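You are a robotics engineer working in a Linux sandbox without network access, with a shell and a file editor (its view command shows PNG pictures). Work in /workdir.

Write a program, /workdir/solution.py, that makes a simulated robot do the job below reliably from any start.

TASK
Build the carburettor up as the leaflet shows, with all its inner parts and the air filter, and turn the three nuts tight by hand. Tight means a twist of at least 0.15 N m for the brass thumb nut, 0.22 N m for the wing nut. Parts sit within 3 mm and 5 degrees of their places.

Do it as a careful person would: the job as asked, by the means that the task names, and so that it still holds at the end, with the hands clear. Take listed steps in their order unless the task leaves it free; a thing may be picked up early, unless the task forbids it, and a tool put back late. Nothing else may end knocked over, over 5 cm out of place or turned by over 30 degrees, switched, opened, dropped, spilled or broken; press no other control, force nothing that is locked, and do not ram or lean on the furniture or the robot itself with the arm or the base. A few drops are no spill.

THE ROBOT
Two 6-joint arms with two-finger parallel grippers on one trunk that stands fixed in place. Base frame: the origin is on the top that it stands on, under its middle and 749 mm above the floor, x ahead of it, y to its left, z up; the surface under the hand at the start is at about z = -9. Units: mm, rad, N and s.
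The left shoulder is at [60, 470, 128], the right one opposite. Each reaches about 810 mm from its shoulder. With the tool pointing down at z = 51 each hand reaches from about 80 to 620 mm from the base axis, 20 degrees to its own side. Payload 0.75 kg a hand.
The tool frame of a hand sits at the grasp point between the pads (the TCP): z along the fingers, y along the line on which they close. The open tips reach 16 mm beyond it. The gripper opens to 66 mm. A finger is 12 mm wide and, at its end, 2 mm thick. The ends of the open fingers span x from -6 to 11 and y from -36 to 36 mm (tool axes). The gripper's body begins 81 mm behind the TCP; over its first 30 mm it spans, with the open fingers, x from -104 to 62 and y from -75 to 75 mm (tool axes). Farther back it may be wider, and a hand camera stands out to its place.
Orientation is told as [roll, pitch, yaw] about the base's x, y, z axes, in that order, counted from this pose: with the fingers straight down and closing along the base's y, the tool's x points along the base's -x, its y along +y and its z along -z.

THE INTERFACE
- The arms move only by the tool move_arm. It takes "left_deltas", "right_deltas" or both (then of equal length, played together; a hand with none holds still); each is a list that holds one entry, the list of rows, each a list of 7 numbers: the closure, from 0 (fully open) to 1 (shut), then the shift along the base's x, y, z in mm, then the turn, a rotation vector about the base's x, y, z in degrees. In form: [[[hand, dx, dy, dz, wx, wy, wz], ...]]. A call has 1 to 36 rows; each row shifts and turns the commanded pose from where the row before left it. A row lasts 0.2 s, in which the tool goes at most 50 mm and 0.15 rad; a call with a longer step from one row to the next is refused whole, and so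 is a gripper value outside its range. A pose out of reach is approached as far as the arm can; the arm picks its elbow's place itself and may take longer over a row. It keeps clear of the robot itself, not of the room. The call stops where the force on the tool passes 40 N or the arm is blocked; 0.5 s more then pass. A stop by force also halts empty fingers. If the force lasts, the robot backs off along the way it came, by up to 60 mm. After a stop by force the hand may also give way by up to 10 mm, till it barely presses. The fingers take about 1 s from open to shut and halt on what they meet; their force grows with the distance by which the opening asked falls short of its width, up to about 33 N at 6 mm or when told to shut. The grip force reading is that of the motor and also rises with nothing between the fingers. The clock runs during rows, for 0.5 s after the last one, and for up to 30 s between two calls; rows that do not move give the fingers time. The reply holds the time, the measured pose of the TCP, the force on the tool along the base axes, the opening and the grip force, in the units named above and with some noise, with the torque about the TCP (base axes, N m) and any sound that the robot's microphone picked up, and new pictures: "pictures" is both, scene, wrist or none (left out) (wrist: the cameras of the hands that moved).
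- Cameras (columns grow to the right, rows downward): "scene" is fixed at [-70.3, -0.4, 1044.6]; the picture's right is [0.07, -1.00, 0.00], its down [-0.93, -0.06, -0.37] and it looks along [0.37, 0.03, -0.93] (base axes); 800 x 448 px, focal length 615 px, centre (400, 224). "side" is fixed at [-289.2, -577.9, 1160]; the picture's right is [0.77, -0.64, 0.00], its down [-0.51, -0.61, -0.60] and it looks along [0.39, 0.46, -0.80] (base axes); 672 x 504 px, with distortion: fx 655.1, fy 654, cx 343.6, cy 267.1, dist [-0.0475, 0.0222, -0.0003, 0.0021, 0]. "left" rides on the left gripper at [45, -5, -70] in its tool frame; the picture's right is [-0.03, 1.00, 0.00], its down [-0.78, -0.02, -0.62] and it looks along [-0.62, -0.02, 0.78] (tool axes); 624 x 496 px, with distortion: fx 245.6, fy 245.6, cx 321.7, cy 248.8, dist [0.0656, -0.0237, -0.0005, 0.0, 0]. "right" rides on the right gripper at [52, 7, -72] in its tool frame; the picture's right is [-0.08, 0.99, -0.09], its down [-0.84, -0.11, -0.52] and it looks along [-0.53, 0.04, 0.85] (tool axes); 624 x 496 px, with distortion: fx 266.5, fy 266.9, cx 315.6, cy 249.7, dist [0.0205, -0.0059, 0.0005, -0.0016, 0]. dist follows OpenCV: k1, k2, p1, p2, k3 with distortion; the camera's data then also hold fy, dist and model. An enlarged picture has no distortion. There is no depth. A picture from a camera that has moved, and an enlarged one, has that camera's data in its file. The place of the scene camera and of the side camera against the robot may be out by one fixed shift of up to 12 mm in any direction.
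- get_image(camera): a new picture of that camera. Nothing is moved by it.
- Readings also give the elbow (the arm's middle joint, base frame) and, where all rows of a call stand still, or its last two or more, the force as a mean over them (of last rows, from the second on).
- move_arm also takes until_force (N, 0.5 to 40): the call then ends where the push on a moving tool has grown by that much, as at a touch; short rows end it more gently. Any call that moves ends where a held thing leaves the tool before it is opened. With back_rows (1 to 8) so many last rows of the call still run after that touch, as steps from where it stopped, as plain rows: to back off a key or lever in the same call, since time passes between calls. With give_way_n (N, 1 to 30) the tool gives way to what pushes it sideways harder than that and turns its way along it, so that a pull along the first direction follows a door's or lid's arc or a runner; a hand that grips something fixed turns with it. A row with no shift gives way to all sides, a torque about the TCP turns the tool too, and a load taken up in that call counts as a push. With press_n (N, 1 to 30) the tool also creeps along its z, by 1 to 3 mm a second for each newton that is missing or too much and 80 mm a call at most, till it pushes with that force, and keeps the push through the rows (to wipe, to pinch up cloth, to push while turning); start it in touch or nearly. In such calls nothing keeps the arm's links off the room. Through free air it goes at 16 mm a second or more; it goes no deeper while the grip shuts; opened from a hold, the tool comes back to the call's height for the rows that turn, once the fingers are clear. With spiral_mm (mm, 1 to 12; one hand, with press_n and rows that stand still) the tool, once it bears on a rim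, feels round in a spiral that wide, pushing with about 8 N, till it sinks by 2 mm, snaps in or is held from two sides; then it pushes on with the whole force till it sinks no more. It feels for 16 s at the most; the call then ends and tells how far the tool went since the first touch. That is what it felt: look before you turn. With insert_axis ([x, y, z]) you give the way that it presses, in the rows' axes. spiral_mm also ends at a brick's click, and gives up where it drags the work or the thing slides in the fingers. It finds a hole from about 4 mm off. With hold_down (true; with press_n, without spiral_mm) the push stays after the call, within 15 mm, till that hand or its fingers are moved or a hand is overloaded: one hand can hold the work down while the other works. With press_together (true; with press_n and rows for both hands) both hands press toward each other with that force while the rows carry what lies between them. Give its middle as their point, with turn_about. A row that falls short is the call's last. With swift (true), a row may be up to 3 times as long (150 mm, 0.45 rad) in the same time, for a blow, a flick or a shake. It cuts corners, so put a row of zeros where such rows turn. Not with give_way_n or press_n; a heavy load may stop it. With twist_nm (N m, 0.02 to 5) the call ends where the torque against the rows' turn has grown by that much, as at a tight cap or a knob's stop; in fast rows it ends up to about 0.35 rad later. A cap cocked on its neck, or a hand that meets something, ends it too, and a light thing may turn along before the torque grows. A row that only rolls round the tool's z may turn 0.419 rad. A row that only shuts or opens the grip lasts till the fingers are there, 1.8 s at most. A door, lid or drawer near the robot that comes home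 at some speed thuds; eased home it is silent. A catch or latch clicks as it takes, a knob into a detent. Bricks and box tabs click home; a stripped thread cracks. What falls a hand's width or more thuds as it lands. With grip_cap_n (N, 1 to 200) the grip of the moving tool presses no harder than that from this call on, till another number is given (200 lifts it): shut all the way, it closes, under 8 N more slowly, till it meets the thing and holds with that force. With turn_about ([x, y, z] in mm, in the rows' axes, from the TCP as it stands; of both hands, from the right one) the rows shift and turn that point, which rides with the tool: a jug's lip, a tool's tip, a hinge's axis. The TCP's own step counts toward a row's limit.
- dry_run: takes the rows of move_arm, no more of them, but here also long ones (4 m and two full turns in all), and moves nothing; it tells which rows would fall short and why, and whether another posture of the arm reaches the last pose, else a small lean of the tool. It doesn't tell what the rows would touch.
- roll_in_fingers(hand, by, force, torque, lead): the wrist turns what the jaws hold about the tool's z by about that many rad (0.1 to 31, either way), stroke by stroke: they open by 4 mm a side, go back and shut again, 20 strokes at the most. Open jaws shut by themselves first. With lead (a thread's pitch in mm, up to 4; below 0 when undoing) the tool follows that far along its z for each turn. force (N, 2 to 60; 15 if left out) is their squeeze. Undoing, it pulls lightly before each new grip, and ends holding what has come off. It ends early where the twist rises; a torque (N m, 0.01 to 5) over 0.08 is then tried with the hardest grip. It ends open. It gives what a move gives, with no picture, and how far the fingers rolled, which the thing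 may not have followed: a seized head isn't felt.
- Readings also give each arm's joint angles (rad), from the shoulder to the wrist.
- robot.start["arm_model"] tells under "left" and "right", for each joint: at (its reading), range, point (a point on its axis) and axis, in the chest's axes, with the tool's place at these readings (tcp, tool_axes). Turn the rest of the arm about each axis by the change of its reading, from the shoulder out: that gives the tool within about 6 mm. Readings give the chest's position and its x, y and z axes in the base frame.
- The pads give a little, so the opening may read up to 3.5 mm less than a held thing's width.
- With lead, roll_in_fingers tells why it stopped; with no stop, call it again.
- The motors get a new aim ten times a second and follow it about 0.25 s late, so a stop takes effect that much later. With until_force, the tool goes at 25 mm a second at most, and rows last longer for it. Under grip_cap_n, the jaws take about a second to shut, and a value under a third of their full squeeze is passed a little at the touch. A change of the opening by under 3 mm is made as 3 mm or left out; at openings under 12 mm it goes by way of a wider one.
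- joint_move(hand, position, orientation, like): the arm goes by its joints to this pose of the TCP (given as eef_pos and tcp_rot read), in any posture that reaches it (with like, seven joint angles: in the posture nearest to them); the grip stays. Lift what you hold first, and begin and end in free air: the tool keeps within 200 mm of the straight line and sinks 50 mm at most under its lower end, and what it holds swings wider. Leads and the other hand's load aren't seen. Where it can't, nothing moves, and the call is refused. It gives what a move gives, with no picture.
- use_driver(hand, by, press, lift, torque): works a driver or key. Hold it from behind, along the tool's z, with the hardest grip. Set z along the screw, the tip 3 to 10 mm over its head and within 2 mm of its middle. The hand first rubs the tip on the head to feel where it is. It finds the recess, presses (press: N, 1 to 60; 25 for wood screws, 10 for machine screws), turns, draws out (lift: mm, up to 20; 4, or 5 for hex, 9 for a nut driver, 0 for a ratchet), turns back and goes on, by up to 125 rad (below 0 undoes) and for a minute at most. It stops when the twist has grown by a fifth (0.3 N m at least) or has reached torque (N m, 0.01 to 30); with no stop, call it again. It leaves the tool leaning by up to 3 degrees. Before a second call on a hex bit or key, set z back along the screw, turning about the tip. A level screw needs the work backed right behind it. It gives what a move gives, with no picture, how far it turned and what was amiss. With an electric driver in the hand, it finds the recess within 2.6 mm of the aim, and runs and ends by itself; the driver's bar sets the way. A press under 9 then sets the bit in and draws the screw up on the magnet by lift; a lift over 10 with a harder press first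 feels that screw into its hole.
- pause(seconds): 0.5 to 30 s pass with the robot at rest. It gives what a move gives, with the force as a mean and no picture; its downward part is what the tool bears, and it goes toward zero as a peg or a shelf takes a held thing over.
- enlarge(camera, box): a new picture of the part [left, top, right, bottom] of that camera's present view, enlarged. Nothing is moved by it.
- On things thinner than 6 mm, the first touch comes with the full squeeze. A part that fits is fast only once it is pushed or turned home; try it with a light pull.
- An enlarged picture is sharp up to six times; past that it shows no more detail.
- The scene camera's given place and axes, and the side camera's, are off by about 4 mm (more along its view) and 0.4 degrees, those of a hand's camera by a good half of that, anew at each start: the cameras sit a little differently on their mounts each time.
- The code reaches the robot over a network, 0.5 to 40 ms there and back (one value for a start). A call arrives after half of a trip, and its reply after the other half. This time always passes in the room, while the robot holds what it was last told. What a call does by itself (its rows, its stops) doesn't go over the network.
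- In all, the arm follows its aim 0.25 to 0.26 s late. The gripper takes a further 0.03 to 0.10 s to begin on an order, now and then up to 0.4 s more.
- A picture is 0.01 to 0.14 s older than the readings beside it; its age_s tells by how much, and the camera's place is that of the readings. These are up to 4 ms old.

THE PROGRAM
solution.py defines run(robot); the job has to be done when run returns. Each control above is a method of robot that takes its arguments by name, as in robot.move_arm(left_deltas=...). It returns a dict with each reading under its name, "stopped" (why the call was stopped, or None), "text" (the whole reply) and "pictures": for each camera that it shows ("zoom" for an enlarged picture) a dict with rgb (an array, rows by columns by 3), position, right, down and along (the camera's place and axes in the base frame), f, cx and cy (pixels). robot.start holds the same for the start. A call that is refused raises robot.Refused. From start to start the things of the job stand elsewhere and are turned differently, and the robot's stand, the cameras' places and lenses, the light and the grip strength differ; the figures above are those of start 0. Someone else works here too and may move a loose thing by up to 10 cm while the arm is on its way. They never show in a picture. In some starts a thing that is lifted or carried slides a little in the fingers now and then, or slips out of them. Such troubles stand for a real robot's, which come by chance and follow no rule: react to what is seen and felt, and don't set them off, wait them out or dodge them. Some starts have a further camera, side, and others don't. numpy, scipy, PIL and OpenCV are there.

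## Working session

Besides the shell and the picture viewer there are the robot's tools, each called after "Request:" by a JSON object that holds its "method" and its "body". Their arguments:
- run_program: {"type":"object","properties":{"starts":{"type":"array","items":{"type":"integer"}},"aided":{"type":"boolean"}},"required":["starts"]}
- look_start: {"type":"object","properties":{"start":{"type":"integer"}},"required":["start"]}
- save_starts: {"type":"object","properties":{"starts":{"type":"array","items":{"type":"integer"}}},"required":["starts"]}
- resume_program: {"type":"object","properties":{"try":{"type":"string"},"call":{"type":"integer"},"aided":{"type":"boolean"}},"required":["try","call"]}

Start 0 reads:
time_s: 0.0
left_eef_pos: [280.9, 310.6, 307.3]
left_tcp_rot: [0.006, 0.005, 0.0]
left_force: [1.0, 0.1, -0.2]
left_ft_torque: [-0.02, 0.01, 0.02]
left_finger_gap: 66.0
left_grasp_force: 0.0
left_joint angles: [0.627, -0.251, 0.0, 1.573, 0.0, 1.827, 0.625]
left_elbow: [47.1, 480.1, 433.0]
right_eef_pos: [290.2, -10.4, 243.9]
right_tcp_rot: [-0.01, 0.007, 0.002]
right_force: [-0.4, -0.2, -1.2]
right_ft_torque: [0.04, 0.01, -0.02]
right_finger_gap: 66.0
right_grasp_force: 0.0
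right_joint angles: [1.105, 0.789, 0.0, 0.274, 0.003, 2.094, 1.105]
right_elbow: [174.0, -241.8, 296.9]
chest position: [0.1, 0.2, 127.9]
chest axes: [[1.0, -0.0002, 0.0], [0.0002, 1.0, 0.0], [0.0, 0.0, 1.0]]
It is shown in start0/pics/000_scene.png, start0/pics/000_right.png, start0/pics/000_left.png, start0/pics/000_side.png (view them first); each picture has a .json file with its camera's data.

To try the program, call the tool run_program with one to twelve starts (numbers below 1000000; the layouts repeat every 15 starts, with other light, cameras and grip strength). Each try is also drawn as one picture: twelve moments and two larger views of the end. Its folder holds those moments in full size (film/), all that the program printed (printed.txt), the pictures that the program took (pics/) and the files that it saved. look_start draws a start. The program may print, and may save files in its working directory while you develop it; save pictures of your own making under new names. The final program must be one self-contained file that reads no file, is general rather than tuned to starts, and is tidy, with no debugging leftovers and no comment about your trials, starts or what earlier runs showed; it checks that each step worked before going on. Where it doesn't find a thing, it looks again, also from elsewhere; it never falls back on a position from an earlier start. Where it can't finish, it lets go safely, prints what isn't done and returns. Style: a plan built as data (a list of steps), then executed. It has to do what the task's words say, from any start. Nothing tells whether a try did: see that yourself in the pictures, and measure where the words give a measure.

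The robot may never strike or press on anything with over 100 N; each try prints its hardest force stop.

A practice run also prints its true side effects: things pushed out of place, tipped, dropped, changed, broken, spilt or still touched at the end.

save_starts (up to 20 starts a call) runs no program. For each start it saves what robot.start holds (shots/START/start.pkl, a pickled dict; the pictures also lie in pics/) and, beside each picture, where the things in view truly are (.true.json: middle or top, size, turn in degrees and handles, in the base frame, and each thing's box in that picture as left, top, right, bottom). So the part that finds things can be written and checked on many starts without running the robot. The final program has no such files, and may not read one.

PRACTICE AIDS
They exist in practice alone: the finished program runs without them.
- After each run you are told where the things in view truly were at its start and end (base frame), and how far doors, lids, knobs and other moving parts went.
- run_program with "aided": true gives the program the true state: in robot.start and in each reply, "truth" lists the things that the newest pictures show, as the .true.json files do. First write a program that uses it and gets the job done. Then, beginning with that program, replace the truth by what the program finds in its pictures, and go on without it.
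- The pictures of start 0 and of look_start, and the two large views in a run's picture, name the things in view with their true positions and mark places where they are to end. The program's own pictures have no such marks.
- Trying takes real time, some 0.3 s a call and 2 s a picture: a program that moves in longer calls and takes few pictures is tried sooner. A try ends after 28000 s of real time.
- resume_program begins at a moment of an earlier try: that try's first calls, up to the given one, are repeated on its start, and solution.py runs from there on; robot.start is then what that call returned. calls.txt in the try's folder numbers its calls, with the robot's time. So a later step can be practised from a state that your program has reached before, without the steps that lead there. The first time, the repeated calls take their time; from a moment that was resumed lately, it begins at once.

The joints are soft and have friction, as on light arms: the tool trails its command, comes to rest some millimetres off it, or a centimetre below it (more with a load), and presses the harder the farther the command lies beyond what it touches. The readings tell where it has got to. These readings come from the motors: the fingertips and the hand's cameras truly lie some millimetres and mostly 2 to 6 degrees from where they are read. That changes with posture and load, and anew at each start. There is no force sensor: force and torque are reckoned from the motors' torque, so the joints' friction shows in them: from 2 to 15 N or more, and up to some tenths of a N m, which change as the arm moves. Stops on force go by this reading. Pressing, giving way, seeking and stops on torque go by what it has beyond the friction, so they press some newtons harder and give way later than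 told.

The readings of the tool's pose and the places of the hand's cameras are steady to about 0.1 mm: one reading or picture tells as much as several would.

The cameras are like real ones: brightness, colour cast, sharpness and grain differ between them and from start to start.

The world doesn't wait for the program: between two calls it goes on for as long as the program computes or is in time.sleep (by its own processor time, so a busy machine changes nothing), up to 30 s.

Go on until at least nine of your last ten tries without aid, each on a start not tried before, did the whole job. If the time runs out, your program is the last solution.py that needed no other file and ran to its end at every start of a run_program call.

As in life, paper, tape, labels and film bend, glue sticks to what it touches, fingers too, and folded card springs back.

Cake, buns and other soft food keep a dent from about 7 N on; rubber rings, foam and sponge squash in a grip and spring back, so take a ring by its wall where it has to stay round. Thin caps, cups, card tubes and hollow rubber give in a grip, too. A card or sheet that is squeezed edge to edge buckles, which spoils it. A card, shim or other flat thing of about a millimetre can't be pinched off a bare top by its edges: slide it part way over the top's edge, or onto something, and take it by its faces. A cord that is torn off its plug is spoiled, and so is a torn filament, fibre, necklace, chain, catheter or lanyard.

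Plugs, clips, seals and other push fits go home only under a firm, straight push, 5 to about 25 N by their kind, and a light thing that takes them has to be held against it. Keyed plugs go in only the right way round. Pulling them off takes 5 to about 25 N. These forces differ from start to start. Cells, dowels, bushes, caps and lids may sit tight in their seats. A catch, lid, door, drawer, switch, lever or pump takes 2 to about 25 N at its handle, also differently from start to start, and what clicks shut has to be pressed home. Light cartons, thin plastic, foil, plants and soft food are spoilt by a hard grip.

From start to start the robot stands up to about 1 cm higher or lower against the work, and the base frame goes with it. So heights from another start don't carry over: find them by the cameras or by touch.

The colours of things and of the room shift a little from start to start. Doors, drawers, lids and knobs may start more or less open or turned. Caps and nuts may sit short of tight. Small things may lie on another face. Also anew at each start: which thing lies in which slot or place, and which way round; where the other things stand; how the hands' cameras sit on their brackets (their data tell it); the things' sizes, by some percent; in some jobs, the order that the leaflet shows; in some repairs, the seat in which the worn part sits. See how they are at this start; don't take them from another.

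```bash
cd /workdir; ls -laR . | head -50; cat start0/pics/*.json | head -150; nproc; free -g; python3 -c "import cv2, scipy, numpy; print(cv2.__version__, scipy.__version__, numpy.__version__)"; pip list 2>/dev/null
```

```text
.:
total 16
drwxr-xr-x  4 agent agent 4096 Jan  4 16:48 .
drwxr-xr-x 22 root  root  4096 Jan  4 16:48 ..
drwxr-xr-x  2 agent agent 4096 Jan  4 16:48 pics
drwxr-xr-x  3 agent agent 4096 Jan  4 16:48 start0

./pics:
total 8
drwxr-xr-x 2 agent agent 4096 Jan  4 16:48 .
drwxr-xr-x 4 agent agent 4096 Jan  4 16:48 ..

./start0:
total 12
drwxr-xr-x 3 agent agent 4096 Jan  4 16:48 .
drwxr-xr-x 4 agent agent 4096 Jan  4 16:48 ..
drwxr-xr-x 2 agent agent 4096 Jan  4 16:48 pics

./start0/pics:
total 1868
drwxr-xr-x 2 agent agent   4096 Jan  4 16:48 .
drwxr-xr-x 3 agent agent   4096 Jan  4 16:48 ..
-rw-r--r-- 1 agent agent    271 Jan  1  1970 000_left.json
-rw-r--r-- 1 agent agent 403299 Jan  1  1970 000_left.png
-rw-r--r-- 1 agent agent    273 Jan  1  1970 000_right.json
-rw-r--r-- 1 agent agent 417183 Jan  1  1970 000_right.png
-rw-r--r-- 1 agent agent    192 Jan  1  1970 000_scene.json
-rw-r--r-- 1 agent agent 482610 Jan  1  1970 000_scene.png
-rw-r--r-- 1 agent agent    276 Jan  1  1970 000_side.json
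-rw-r--r-- 1 agent agent 577807 Jan  1  1970 000_side.png
{"position": [236.7, 305.6, 377.6], "right": [0.0286, 0.9996, 0.0015], "down": [0.7859, -0.0234, 0.618], "along": [0.6178, -0.0164, -0.7861], "f": 245.6, "cx": 321.7, "cy": 248.8, "fy": 245.6, "dist": [0.0656, -0.0237, -0.0005, 0.0, 0], "model": "radial", "age_s": 0.048}{"position": [238.9, -3.2, 316.4], "right": [0.0739, 0.9943, 0.0768], "down": [0.8486, -0.1031, 0.5189], "along": [0.5239, 0.0267, -0.8514], "f": 266.5, "cx": 315.6, "cy": 249.7, "fy": 266.9, "dist": [0.0205, -0.0059, 0.0005, -0.0016, 0], "model": "radial", "age_s": 0.054}{"position": [-70.3, -0.4, 1044.6], "right": [0.0679, -0.9977, 0.0], "down": [-0.9258, -0.063, -0.3728], "along": [0.372, 0.0253, -0.9279], "f": 615.4, "cx": 400.0, "cy": 224.0, "age_s": 0.04}{"position": [-289.2, -577.9, 1160.0], "right": [0.7677, -0.6408, 0.0], "down": [-0.5115, -0.6128, -0.6024], "along": [0.386, 0.4625, -0.7982], "f": 655.1, "cx": 343.6, "cy": 267.1, "fy": 654.0, "dist": [-0.0475, 0.0222, -0.0003, 0.0021, 0], "model": "radial", "age_s": 0.054}2
               total        used        free      shared  buff/cache   available
Mem:               3           0           3           0           0           3
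Swap:              0           0           0
4.12.0 1.16.1 2.3.5
```

View /workdir/start0/pics/000_scene.png

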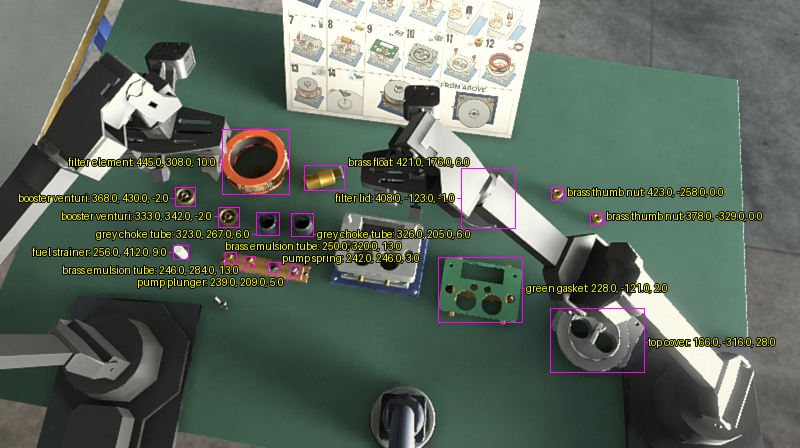

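View /workdir/start0/pics/000_right.png

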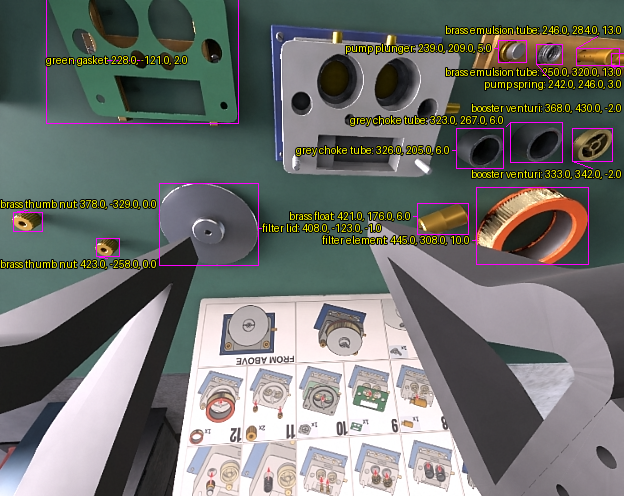

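View /workdir/start0/pics/000_left.png

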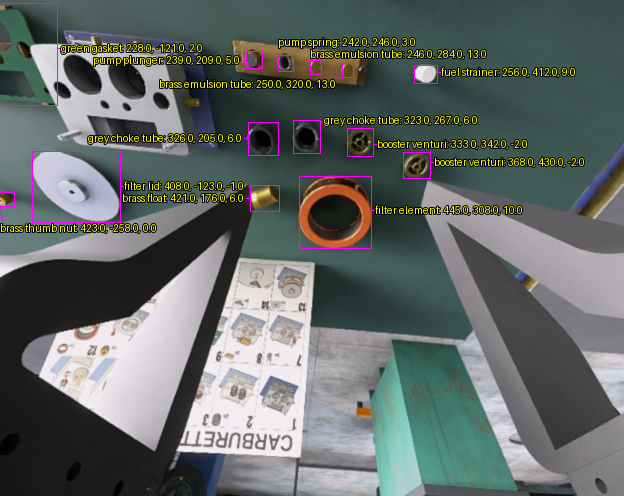

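View /workdir/start0/pics/000_side.png

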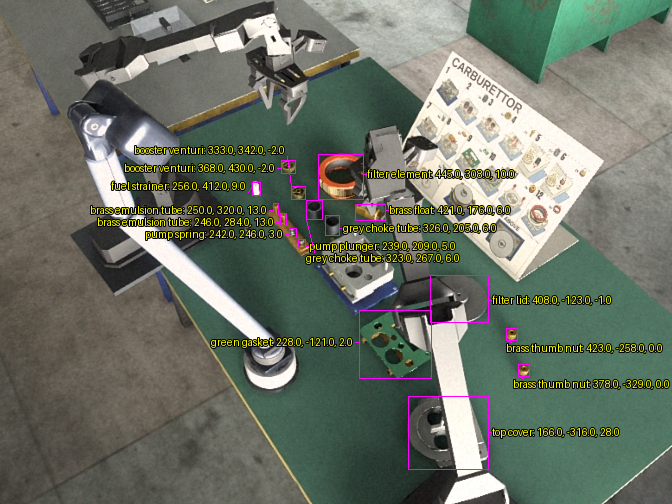

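Request:
{"method": "save_starts", "body": {"starts": [0,1,2,3,4,5,6,7,8,9,10,11,12,13,14]}}

```text
shots/0: start.pkl, pics/000_scene.true.json, pics/000_right.true.json, pics/000_left.true.json, pics/000_side.true.json
shots/1: start.pkl, pics/000_scene.true.json, pics/000_right.true.json, pics/000_left.true.json, pics/000_side.true.json
shots/2: start.pkl, pics/000_scene.true.json, pics/000_right.true.json, pics/000_left.true.json, pics/000_side.true.json
shots/3: start.pkl, pics/000_scene.true.json, pics/000_right.true.json, pics/000_left.true.json, pics/000_side.true.json
shots/4: start.pkl, pics/000_scene.true.json, pics/000_right.true.json, pics/000_left.true.json, pics/000_side.true.json
shots/5: start.pkl, pics/000_scene.true.json, pics/000_right.true.json, pics/000_left.true.json, pics/000_side.true.json
shots/6: start.pkl, pics/000_scene.true.json, pics/000_right.true.json, pics/000_left.true.json, pics/000_side.true.json
shots/7: start.pkl, pics/000_scene.true.json, pics/000_right.true.json, pics/000_left.true.json, pics/000_side.true.json
shots/8: start.pkl, pics/000_scene.true.json, pics/000_right.true.json, pics/000_left.true.json, pics/000_side.true.json
shots/9: start.pkl, pics/000_scene.true.json, pics/000_right.true.json, pics/000_left.true.json, pics/000_side.true.json
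shots/10: start.pkl, pics/000_scene.true.json, pics/000_right.true.json, pics/000_left.true.json, pics/000_side.true.json
shots/11: start.pkl, pics/000_scene.true.json, pics/000_right.true.json, pics/000_left.true.json, pics/000_side.true.json
shots/12: start.pkl, pics/000_scene.true.json, pics/000_right.true.json, pics/000_left.true.json, pics/000_side.true.json
shots/13: start.pkl, pics/000_scene.true.json, pics/000_right.true.json, pics/000_left.true.json, pics/000_side.true.json
shots/14: start.pkl, pics/000_scene.true.json, pics/000_right.true.json, pics/000_left.true.json, pics/000_side.true.json
```

```bash
cd /workdir; mkdir -p v; python3 -c "
import cv2,numpy as np
ims=[cv2.imread(f'shots/{i}/pics/000_scene.png') for i in range(15)]
for i,m in enumerate(ims): cv2.putText(m,str(i),(10,30),0,1,(0,0,255),2)
ims.append(ims[0]*0)
cv2.imwrite('v/a.png',np.vstack([np.hstack(ims[i:i+2]) for i in range(0,8,2)]))
cv2.imwrite('v/b.png',np.vstack([np.hstack(ims[i:i+2]) for i in range(8,16,2)]))
"
```

```text
(no output)
```

View /workdir/v/a.png

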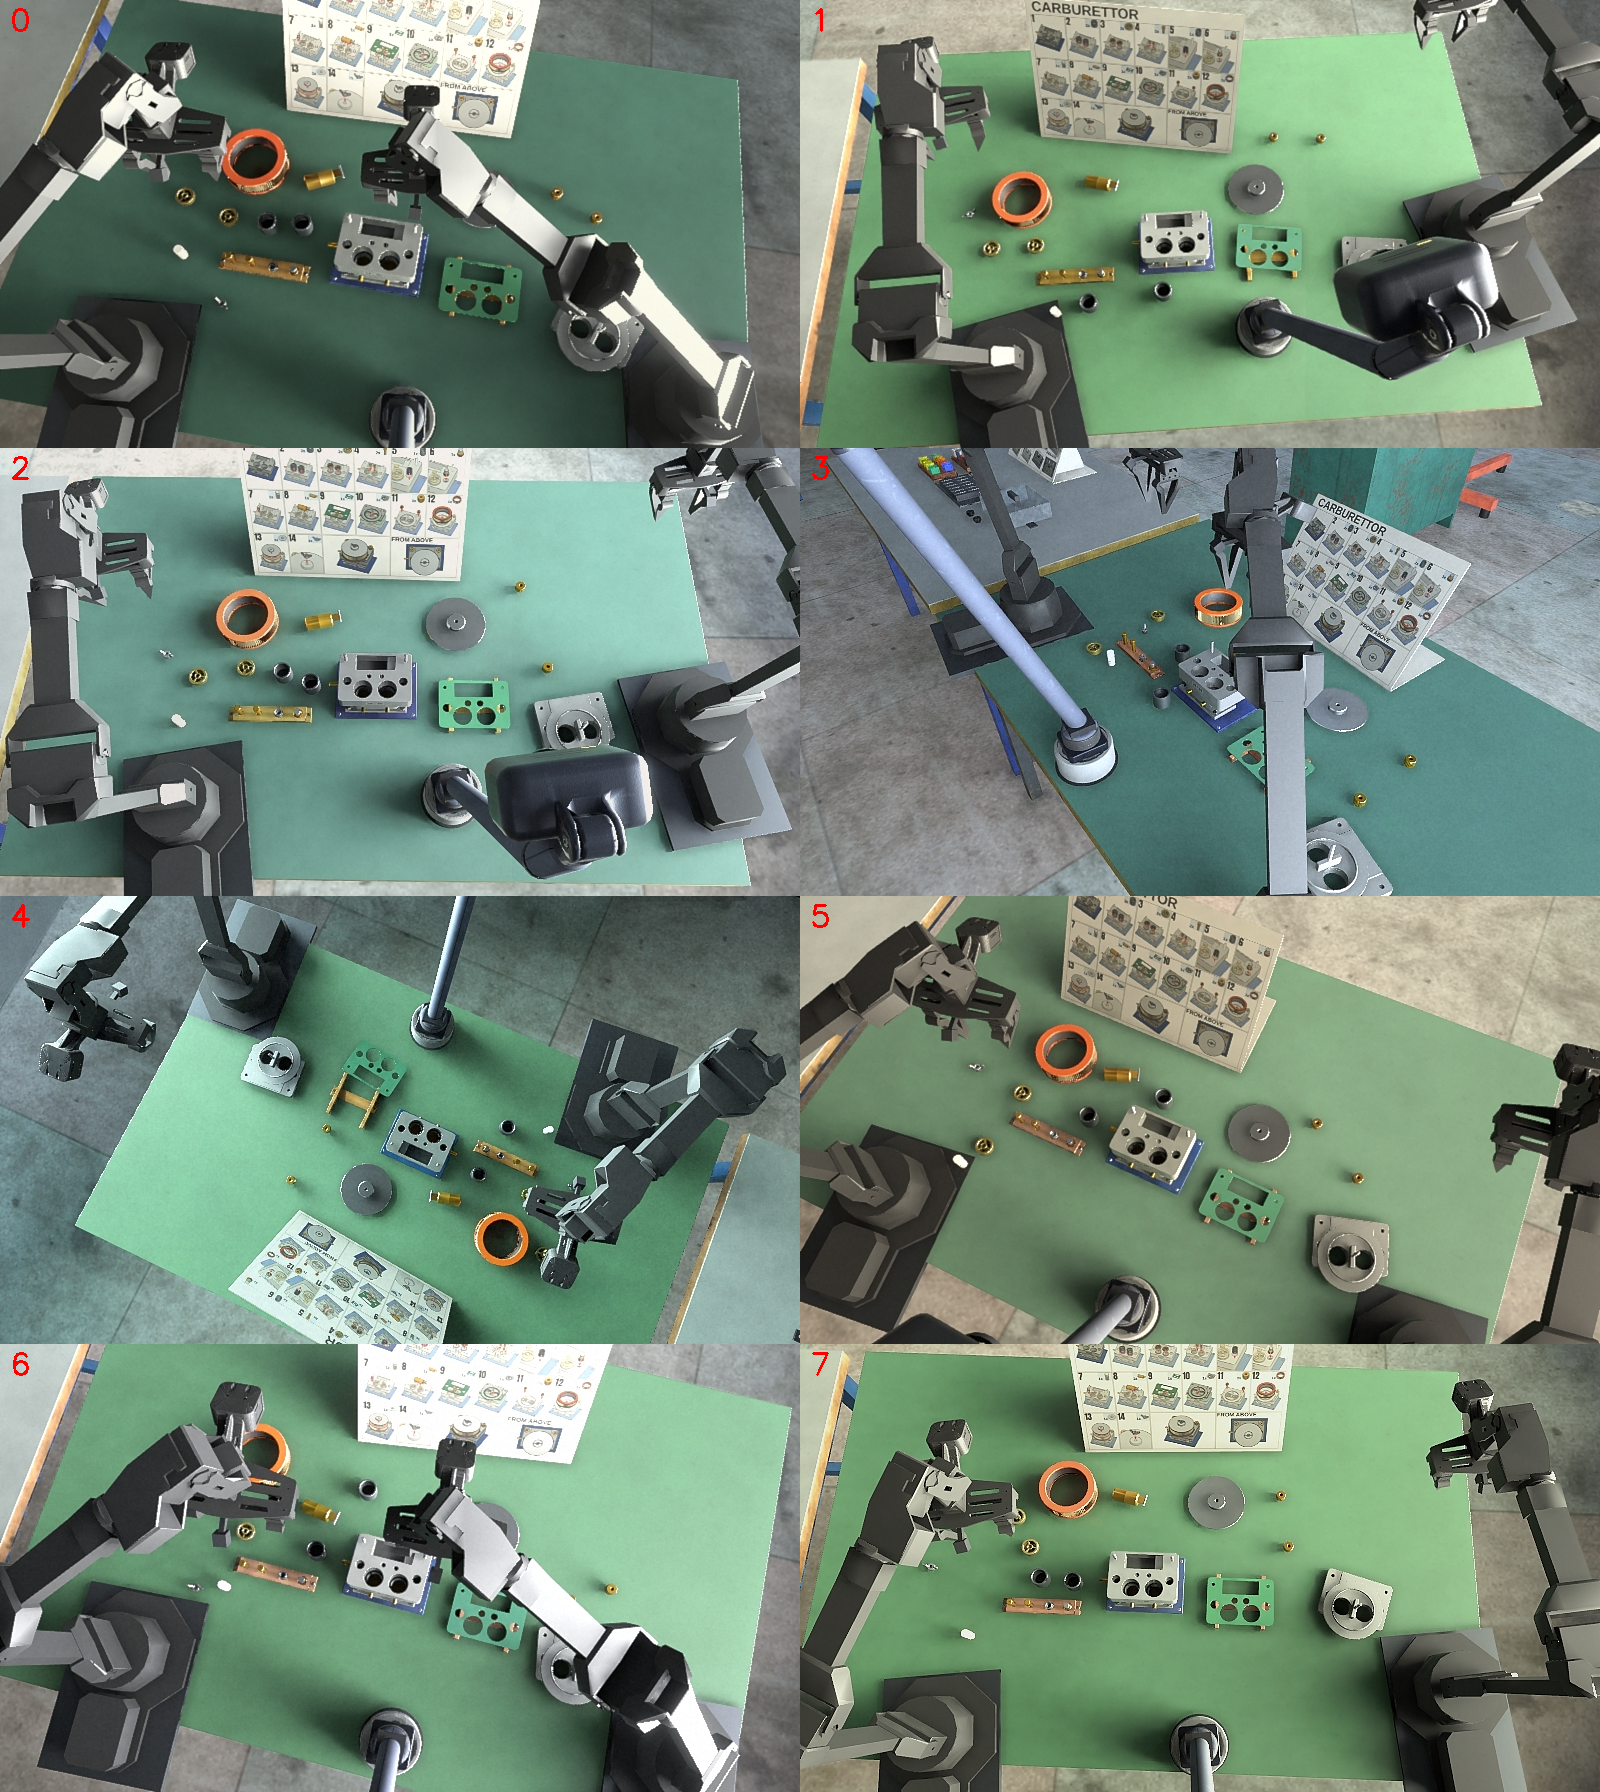

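View /workdir/v/b.png

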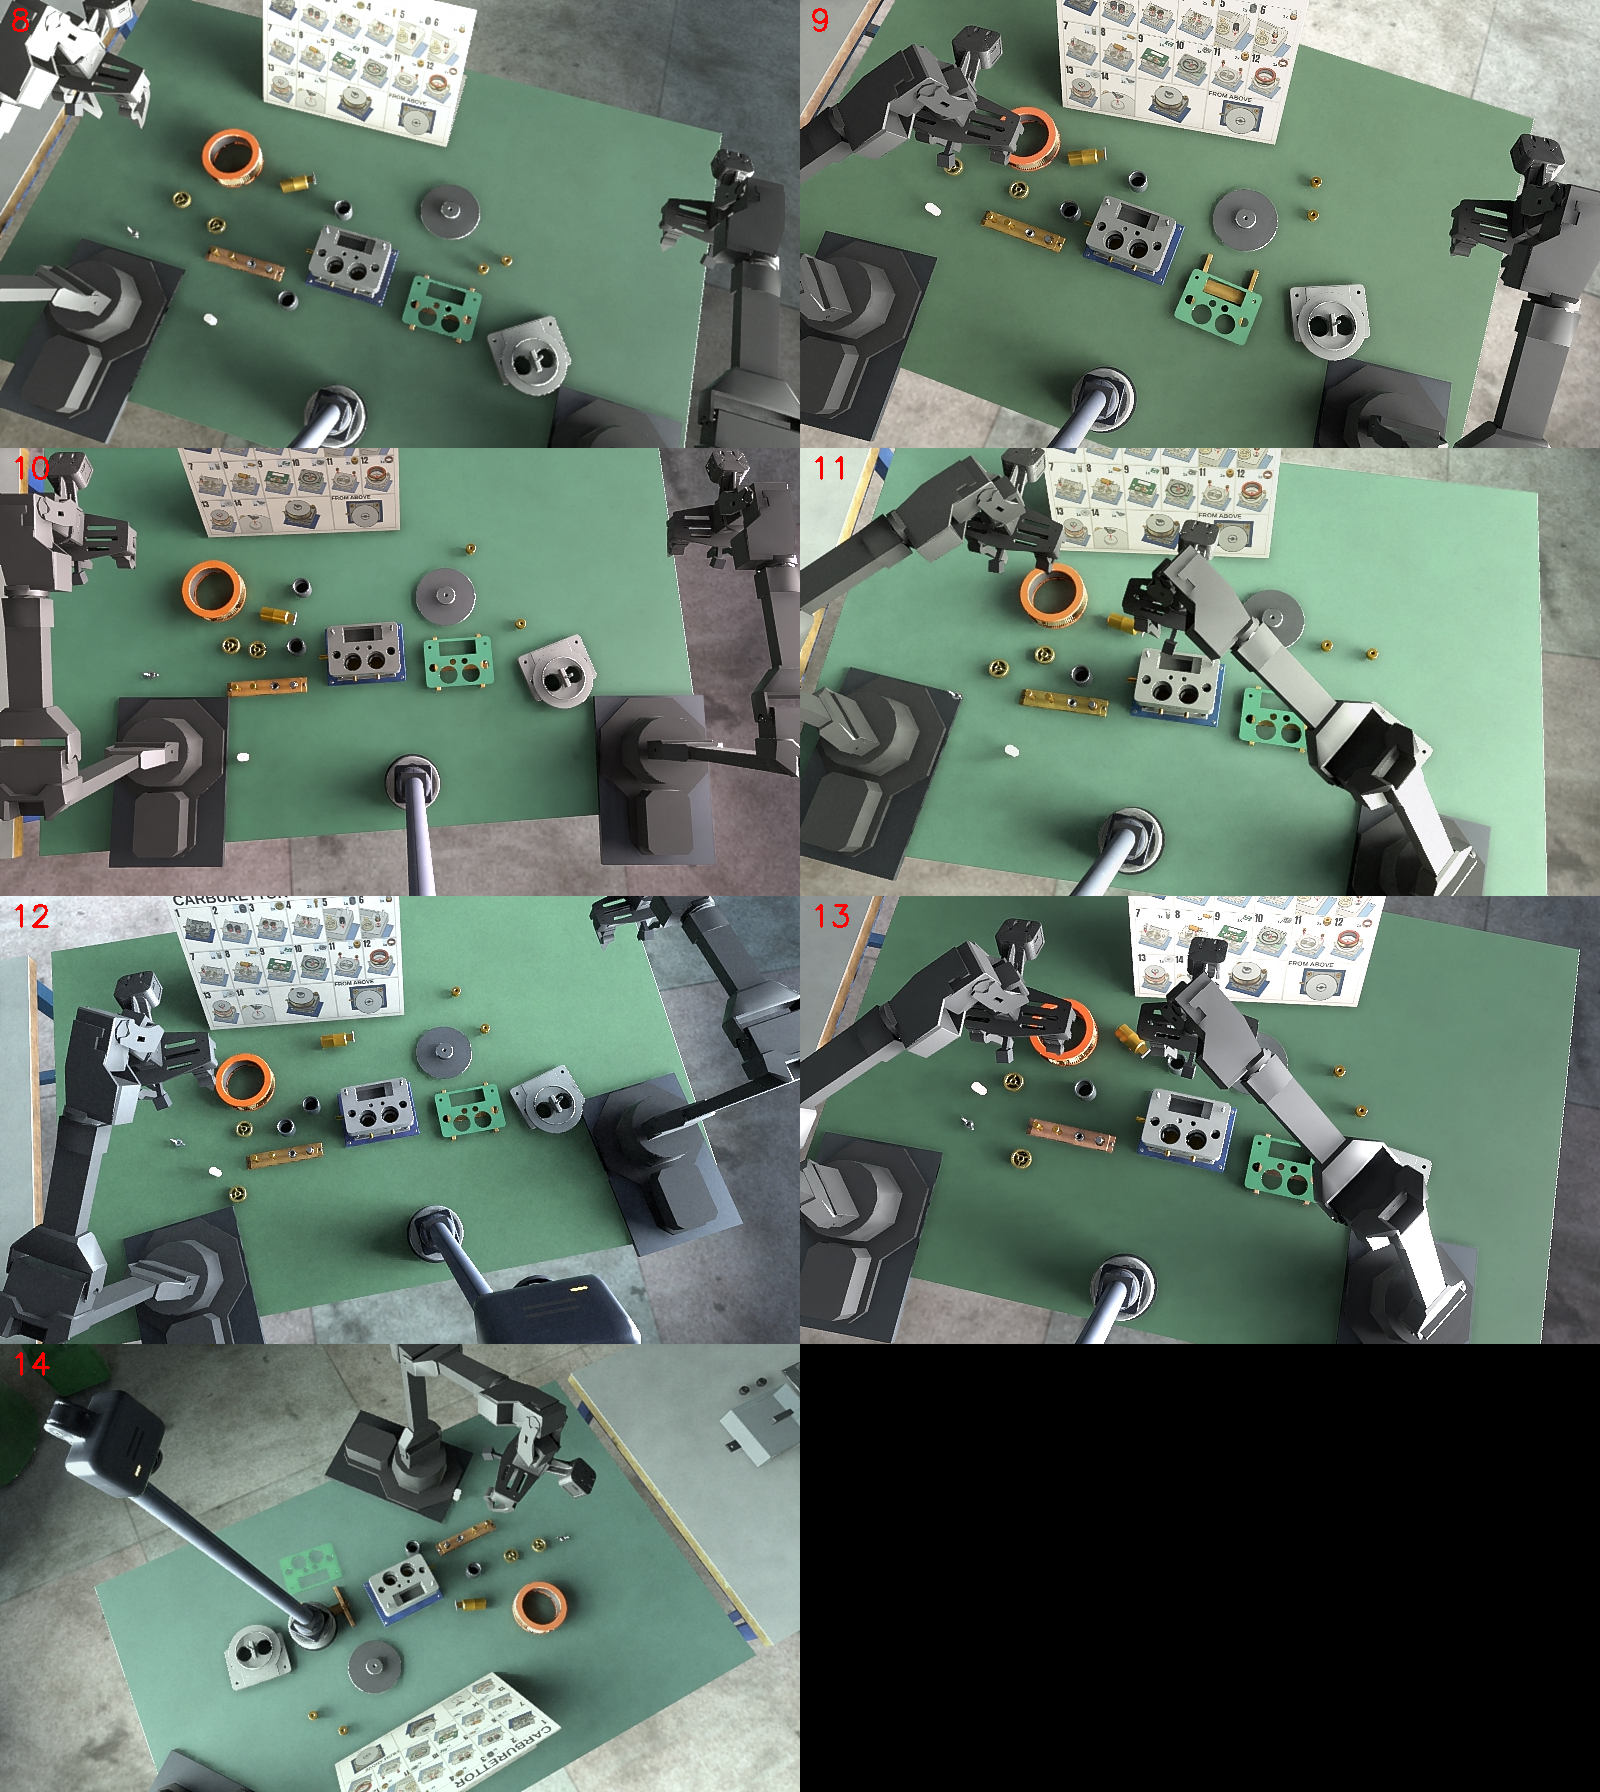

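```bash
cd /workdir; python3 -c "
import json,glob,pickle,collections
D=collections.defaultdict(list)
for i in range(15):
    seen={}
    for f in glob.glob(f'shots/{i}/pics/*.true.json'):
        for t in json.load(open(f))['things']:
            seen[(t['name'],tuple(t['centre']))]=t
    for t in seen.values(): D[t['name']].append((i,t))
    s=pickle.load(open(f'shots/{i}/start.pkl','rb'))
    print(i,len(seen),s['left_eef_pos'],s['right_eef_pos'],{c:(p['position'].round().tolist(),p['f'],p['rgb'].shape[:2]) for c,p in s['pictures'].items()})
for n,l in D.items():
    print(n)
    print('  ','; '.join('%d:%d,%d,%d y%d%s'%(i,*t['centre'],t['yaw'],' TILT%d'%t['tilt'] if t['tilt'] else '') for i,t in l))
    print('  ',set(tuple(t['size']) for i,t in l), set(k for i,t in l for k in t))
"
```

```text
0 16 [280.9, 310.6, 307.3] [290.2, -10.4, 243.9] {'scene': ([-70.0, -0.0, 1045.0], 615.4, (448, 800)), 'right': ([239.0, -3.0, 316.0], 266.5, (496, 624)), 'left': ([237.0, 306.0, 378.0], 245.6, (496, 624)), 'side': ([-289.0, -578.0, 1160.0], 655.1, (504, 672))}
1 16 [358.4, 419.7, 298.1] [395.1, -470.3, 204.4] {'scene': ([-180.0, 195.0, 1113.0], 590.3, (448, 800)), 'right': ([340.0, -469.0, 279.0], 245.1, (496, 624)), 'left': ([311.0, 418.0, 372.0], 224.0, (496, 624)), 'side': ([-574.0, -346.0, 673.0], 478.9, (504, 672))}
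2 16 [330.8, 456.5, 296.8] [395.9, -470.2, 204.1] {'scene': ([-188.0, 134.0, 1108.0], 615.4, (448, 800)), 'right': ([345.0, -466.0, 274.0], 281.8, (496, 624)), 'left': ([283.0, 454.0, 367.0], 264.8, (496, 624)), 'side': ([-367.0, -682.0, 1167.0], 648.6, (504, 672))}
3 16 [308.8, 283.0, 307.2] [288.0, -39.2, 282.7] {'scene': ([-142.0, -632.0, 734.0], 536.4, (448, 800)), 'right': ([239.0, -41.0, 352.0], 267.4, (496, 624)), 'left': ([257.0, 279.0, 382.0], 283.0, (496, 624)), 'side': ([907.0, -520.0, 648.0], 554.1, (504, 672))}
4 16 [329.2, 335.2, 252.4] [300.2, -469.5, 326.1] {'scene': ([390.0, 64.0, 1126.0], 478.8, (448, 800)), 'right': ([256.0, -464.0, 398.0], 251.2, (496, 624)), 'left': ([280.0, 335.0, 323.0], 265.3, (496, 624)), 'side': ([-91.0, -462.0, 943.0], 534.5, (504, 672))}
5 16 [291.1, 301.3, 287.6] [300.2, -469.4, 326.1] {'scene': ([-55.0, -147.0, 1081.0], 615.4, (448, 800)), 'right': ([250.0, -471.0, 396.0], 280.3, (496, 624)), 'left': ([243.0, 295.0, 362.0], 232.7, (496, 624)), 'side': ([815.0, 28.0, 928.0], 500.1, (504, 672))}
6 16 [268.3, 231.9, 335.4] [289.7, -21.2, 242.5] {'scene': ([111.0, 10.0, 1053.0], 598.7, (448, 800)), 'right': ([237.0, -19.0, 315.0], 268.4, (496, 624)), 'left': ([222.0, 228.0, 410.0], 250.5, (496, 624)), 'side': ([860.0, 59.0, 834.0], 552.8, (504, 672))}
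7 16 [337.0, 289.2, 301.0] [395.5, -469.8, 204.4] {'scene': ([36.0, 7.0, 1119.0], 588.5, (448, 800)), 'right': ([343.0, -466.0, 278.0], 274.1, (496, 624)), 'left': ([284.0, 290.0, 376.0], 226.4, (496, 624)), 'side': ([-111.0, -679.0, 1216.0], 642.1, (504, 672))}
8 16 [295.1, 406.2, 339.2] [394.9, -469.5, 203.9] {'scene': ([-41.0, -123.0, 1098.0], 601.3, (448, 800)), 'right': ([343.0, -466.0, 274.0], 242.3, (496, 624)), 'left': ([247.0, 401.0, 410.0], 289.4, (496, 624)), 'side': ([-285.0, -967.0, 869.0], 623.3, (504, 672))}
9 16 [285.0, 211.2, 319.9] [300.7, -470.1, 326.2] {'scene': ([32.0, -137.0, 1104.0], 615.4, (448, 800)), 'right': ([248.0, -464.0, 400.0], 237.1, (496, 624)), 'left': ([240.0, 209.0, 391.0], 276.7, (496, 624)), 'side': ([-69.0, -648.0, 800.0], 554.1, (504, 672))}
10 16 [349.3, 469.2, 290.1] [395.3, -469.7, 203.5] {'scene': ([67.0, 38.0, 1157.0], 580.6, (448, 800)), 'right': ([346.0, -463.0, 276.0], 234.8, (496, 624)), 'left': ([293.0, 468.0, 365.0], 285.7, (496, 624)), 'side': ([-136.0, -514.0, 917.0], 509.5, (504, 672))}
11 16 [344.8, 237.8, 246.5] [289.7, -21.0, 244.1] {'scene': ([-8.0, -110.0, 1065.0], 615.4, (448, 800)), 'right': ([245.0, -23.0, 316.0], 303.5, (496, 624)), 'left': ([295.0, 238.0, 317.0], 234.1, (496, 624)), 'side': ([1202.0, -53.0, 1037.0], 648.6, (504, 672))}
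12 16 [290.0, 302.8, 349.3] [395.4, -469.7, 204.5] {'scene': ([-34.0, 94.0, 1095.0], 560.4, (448, 800)), 'right': ([346.0, -471.0, 280.0], 265.9, (496, 624)), 'left': ([240.0, 299.0, 421.0], 269.1, (496, 624)), 'side': ([-272.0, -625.0, 680.0], 589.4, (504, 672))}
13 16 [317.4, 158.7, 275.3] [347.8, -69.3, 247.8] {'scene': ([77.0, -116.0, 1074.0], 615.4, (448, 800)), 'right': ([298.0, -60.0, 322.0], 271.8, (496, 624)), 'left': ([272.0, 158.0, 348.0], 255.0, (496, 624)), 'side': ([-184.0, -759.0, 1134.0], 635.8, (504, 672))}
14 16 [284.4, 307.5, 355.5] [394.7, -470.7, 203.6] {'scene': ([289.0, -137.0, 1164.0], 511.5, (448, 800)), 'right': ([341.0, -473.0, 278.0], 280.6, (496, 624)), 'left': ([232.0, 307.0, 426.0], 218.9, (496, 624)), 'side': ([419.0, 1242.0, 831.0], 635.8, (504, 672))}
brass emulsion tube
   0:250,320,13 y-96; 0:246,284,13 y-96; 1:216,371,14 y-103; 1:208,338,14 y-103; 2:220,359,14 y-100; 2:214,325,14 y-100; 3:201,261,20 y-84; 3:204,227,20 y-84; 4:245,323,21 y-95; 4:242,289,21 y-95; 5:257,306,20 y-97; 5:253,273,20 y-97; 6:246,312,13 y-94; 6:244,279,13 y-94; 7:289,335,15 y-97; 7:285,302,15 y-97; 8:213,313,14 y-90; 8:213,279,14 y-90; 9:257,283,20 y-96; 9:254,248,20 y-96; 10:184,343,13 y-86; 10:186,308,13 y-86; 11:193,238,15 y-84; 11:196,204,15 y-84; 12:240,294,15 y-97; 12:237,260,15 y-97; 13:240,201,18 y-92; 13:238,166,18 y-92; 14:271,396,16 y-129; 14:249,369,16 y-129
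   {(11.0, 11.0, 34.0), (12.0, 12.0, 37.0), (11.0, 11.0, 35.0), (12.0, 12.0, 36.0)} {'centre', 'size', 'name', 'box', 'foot_top_z', 'yaw', 'tilt'}
pump spring
   0:242,246,3 y-96; 1:200,304,4 y-103; 2:207,289,4 y-100; 3:208,191,10 y-101; 4:239,252,11 y-95; 5:249,237,10 y-97; 6:242,243,4 y-94; 7:281,267,5 y-97; 8:214,243,4 y-90; 9:249,211,10 y-96; 10:188,271,2 y-86; 11:200,167,5 y-84; 12:232,225,5 y-97; 13:237,129,8 y-92; 14:226,340,6 y-129
   {(15.0, 15.0, 15.0), (15.0, 15.0, 16.0), (14.0, 14.0, 15.0)} {'centre', 'size', 'name', 'box', 'foot_top_z', 'yaw', 'tilt'}
pump plunger
   0:239,209,5 y-96; 1:192,270,7 y-103; 2:200,253,7 y-100; 3:213,155,12 y-84; 4:237,216,13 y-95; 5:244,202,12 y-97; 6:239,208,6 y-94; 7:276,231,7 y-97; 8:214,207,6 y-90; 9:245,174,12 y-96; 10:191,234,5 y-86; 11:204,130,7 y-84; 12:228,189,8 y-97; 13:235,92,10 y-92; 14:203,311,9 y-129
   {(15.0, 15.0, 20.0), (16.0, 16.0, 20.0), (16.0, 16.0, 21.0)} {'centre', 'size', 'name', 'box', 'foot_top_z', 'yaw', 'tilt'}
fuel strainer
   0:256,412,9 y-95; 1:140,368,10 y-88; 2:221,472,10 y-136; 3:149,222,16 y-109; 4:146,337,16 y-116; 5:148,377,15 y-124; 6:203,340,9 y-106; 7:237,419,11 y-133; 8:92,273,10 y-121; 9:249,394,16 y-62; 10:50,327,8 y-96; 11:93,240,11 y-52; 12:240,377,11 y-76; 13:289,322,14 y-107; 14:176,443,12 y-156
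   {(16.0, 16.0, 36.0), (15.0, 15.0, 33.0), (15.0, 15.0, 34.0), (15.0, 15.0, 35.0)} {'centre', 'size', 'name', 'box', 'foot_top_z', 'yaw', 'tilt'}
grey choke tube
   0:326,205,6 y-94; 0:323,267,6 y-100; 1:122,164,7 y-102; 1:140,305,7 y-79; 2:254,222,7 y-98; 2:286,272,7 y-90; 3:183,60,13 y-77; 3:288,159,13 y-99; 4:298,217,14 y-82; 4:172,246,14 y-132; 5:379,66,13 y-69; 5:301,188,13 y-82; 6:297,194,6 y-110; 6:424,127,6 y-106; 7:324,218,8 y-94; 7:336,281,8 y-105; 8:370,113,7 y-69; 8:168,152,7 y-71; 9:392,45,13 y-86; 9:306,151,13 y-112; 10:267,229,5 y-101; 10:388,220,5 y-92; 11:401,11,8 y-75; 11:251,164,8 y-80; 12:317,162,8 y-96; 12:287,222,8 y-95; 13:398,-16,11 y-82; 13:320,136,11 y-91; 14:131,267,9 y-152; 14:285,276,9 y-125
   {(33.0, 33.0, 28.0), (35.0, 35.0, 30.0), (34.0, 34.0, 29.0), (35.0, 35.0, 29.0), (34.0, 34.0, 28.0)} {'centre', 'size', 'name', 'box', 'foot_top_z', 'yaw', 'tilt'}
booster venturi
   0:333,342,-2 y-91; 0:368,430,-2 y-94; 1:287,381,0 y-105; 1:306,466,0 y-92; 2:310,343,0 y-85; 2:308,435,0 y-104; 3:134,282,6 y-62; 3:312,319,6 y-57; 4:306,342,6 y-81; 4:419,412,6 y-89; 5:310,328,6 y-97; 5:190,352,6 y-100; 6:308,328,-1 y-69; 6:341,393,-1 y-84; 7:402,302,1 y-102; 7:469,328,1 y-132; 8:268,340,0 y-89; 8:298,427,0 y-88; 9:324,257,6 y-87; 9:339,391,6 y-92; 10:262,308,-2 y-86; 10:271,361,-2 y-82; 11:274,243,1 y-79; 11:229,315,1 y-94; 12:186,346,1 y-111; 12:311,305,1 y-86; 13:181,221,3 y-63; 13:314,267,3 y-119; 14:355,350,2 y-148; 14:407,404,2 y-94
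   {(34.0, 34.0, 14.0), (34.0, 34.0, 15.0), (33.0, 33.0, 14.0), (35.0, 35.0, 15.0)} {'centre', 'size', 'name', 'box', 'foot_top_z', 'yaw', 'tilt'}
brass float
   0:421,176,6 y-69; 1:380,223,8 y-119; 2:383,182,8 y-88; 3:369,57,13 y-91; 4:376,162,14 y-79; 5:402,159,13 y-76; 6:367,202,7 y-102; 7:489,99,8 y-110; 8:398,217,7 y-60; 9:417,150,13 y-70; 10:328,265,6 y-101; 11:365,111,8 y-96; 12:439,72,9 y-99; 13:424,69,11 y-123; 14:309,195,9 y-151
   {(70.0, 26.0, 30.0), (69.0, 26.0, 29.0), (72.0, 27.0, 31.0), (67.0, 25.0, 29.0), (71.0, 26.0, 30.0), (68.0, 25.0, 29.0)} {'centre', 'size', 'name', 'box', 'foot_top_z', 'yaw', 'tilt'}
green gasket
   0:228,-121,2 y-96; 1:150,-63,5 y-111; 2:163,-77,4 y-100; 3:273,-172,10 y-84; 4:140,-95,6 y-102 TILT8; 5:227,-131,10 y-99; 6:241,-125,4 y-94; 7:258,-102,5 y-97; 8:240,-125,4 y-90; 9:200,-154,10 y-99; 10:236,-94,2 y-86; 11:263,-196,5 y-84; 12:214,-144,6 y-97; 13:245,-239,8 y-92; 14:-75,126,-5 y-136
   {(134.0, 95.0, 2.0), (132.0, 94.0, 2.0), (135.0, 96.0, 2.0), (129.0, 91.0, 1.0), (129.0, 92.0, 1.0), (128.0, 91.0, 1.0), (133.0, 94.0, 2.0), (133.0, 95.0, 2.0), (131.0, 93.0, 2.0), (137.0, 98.0, 2.0)} {'centre', 'size', 'name', 'box', 'foot_top_z', 'yaw', 'tilt'}
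top cover
   0:166,-316,28 y-118; 1:50,-249,29 y-110; 2:82,-254,29 y-91; 3:225,-381,35 y-100; 4:212,-324,36 y-91; 5:199,-334,34 y-80; 6:182,-286,28 y-86; 7:228,-317,29 y-113; 8:198,-305,29 y-56; 9:219,-353,35 y-74; 10:208,-297,28 y-69; 11:247,-377,30 y-118; 12:178,-309,30 y-81; 13:247,-410,33 y-98; 14:-91,-108,31 y-137
   {(133.0, 131.0, 74.0), (132.0, 130.0, 73.0), (134.0, 132.0, 74.0), (129.0, 126.0, 71.0), (135.0, 132.0, 74.0), (133.0, 130.0, 73.0), (128.0, 125.0, 71.0), (131.0, 128.0, 72.0), (134.0, 131.0, 74.0), (137.0, 134.0, 76.0)} {'centre', 'size', 'name', 'foot_top_z', 'yaw', 'tilt'}
filter element
   0:445,308,10 y-109; 1:389,387,11 y-94; 2:411,329,11 y-96; 3:446,262,17 y-94; 4:418,310,17 y-90; 5:411,278,16 y-97; 6:449,338,10 y-123; 7:515,222,11 y-103; 8:410,362,11 y-125; 9:424,271,17 y-97; 10:380,396,9 y-75; 11:387,259,12 y-92; 12:404,278,12 y-93; 13:419,197,15 y-98; 14:458,253,13 y-129
   {(112.0, 112.0, 36.0), (115.0, 115.0, 36.0), (116.0, 116.0, 37.0), (112.0, 112.0, 35.0), (117.0, 117.0, 37.0), (119.0, 119.0, 38.0), (114.0, 114.0, 36.0)} {'centre', 'size', 'name', 'box', 'foot_top_z', 'yaw', 'tilt'}
filter lid
   0:408,-123,-1 y-79; 1:281,-81,1 y-108; 2:337,-78,1 y-118; 3:461,-137,7 y-113; 4:418,-15,7 y-106; 5:370,-124,6 y-99; 6:388,-100,0 y-90; 7:468,-75,2 y-78; 8:433,-88,1 y-83; 9:370,-166,7 y-89; 10:372,-70,-1 y-83; 11:444,-144,2 y-80; 12:351,-134,2 y-93; 13:426,-153,4 y-93; 14:166,-24,3 y-98
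   {(117.0, 117.0, 16.0), (120.0, 120.0, 16.0), (121.0, 121.0, 17.0), (119.0, 119.0, 16.0), (115.0, 115.0, 16.0), (118.0, 118.0, 16.0), (123.0, 123.0, 17.0), (116.0, 116.0, 16.0)} {'centre', 'size', 'name', 'box', 'foot_top_z', 'yaw', 'tilt'}
brass thumb nut
   0:423,-258,0 y-90; 0:378,-329,0 y-124; 1:384,-154,2 y-142; 1:352,-250,2 y-86; 2:211,-233,2 y-85; 2:394,-224,2 y-80; 3:343,-318,8 y-87; 3:475,-304,8 y-64; 4:318,-151,8 y-134; 4:457,-186,8 y-79; 5:418,-222,7 y-83; 5:337,-317,7 y-117; 6:296,-262,1 y-86; 6:328,-331,1 y-110; 7:469,-206,3 y-61; 7:360,-208,3 y-121; 8:335,-178,2 y-82; 8:364,-217,2 y-70; 9:406,-285,8 y-104; 9:471,-279,8 y-104; 10:313,-220,0 y-83; 10:470,-122,0 y-104; 11:415,-251,2 y-66; 11:419,-334,2 y-52; 12:374,-232,3 y-108; 12:474,-201,3 y-69; 13:369,-353,5 y-111; 13:435,-305,5 y-64; 14:163,-176,4 y-136; 14:89,-175,4 y-124
   {(19.0, 19.0, 18.0), (19.0, 19.0, 19.0), (20.0, 20.0, 19.0)} {'centre', 'size', 'name', 'box', 'foot_top_z', 'yaw', 'tilt'}
```

```bash
cd /workdir; cat > solution.py <<'E'
import numpy as np, cv2, time
def run(robot):
    def z(name,cam,box):
        r=robot.enlarge(camera=cam,box=box)
        p=r['pictures']['zoom']
        print(name,{k:(v if k!='rgb' else v.shape) for k,v in p.items()}, r['text'][:300], r.get('time_s'))
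        cv2.imwrite(name+'.png',p['rgb'][:,:,::-1])
    z('leaf1','scene',[228,10,348,100])
    z('leaf2','scene',[330,10,450,110])
    z('leaf3','scene',[228,60,348,150])
    z('leaf4','scene',[330,60,450,160])
    z('body','scene',[325,200,425,280])
    z('rack','scene',[230,230,330,320])
    z('left','scene',[150,160,330,270])
    z('right','scene',[420,150,560,290])
E
```

```text
(no output)
```

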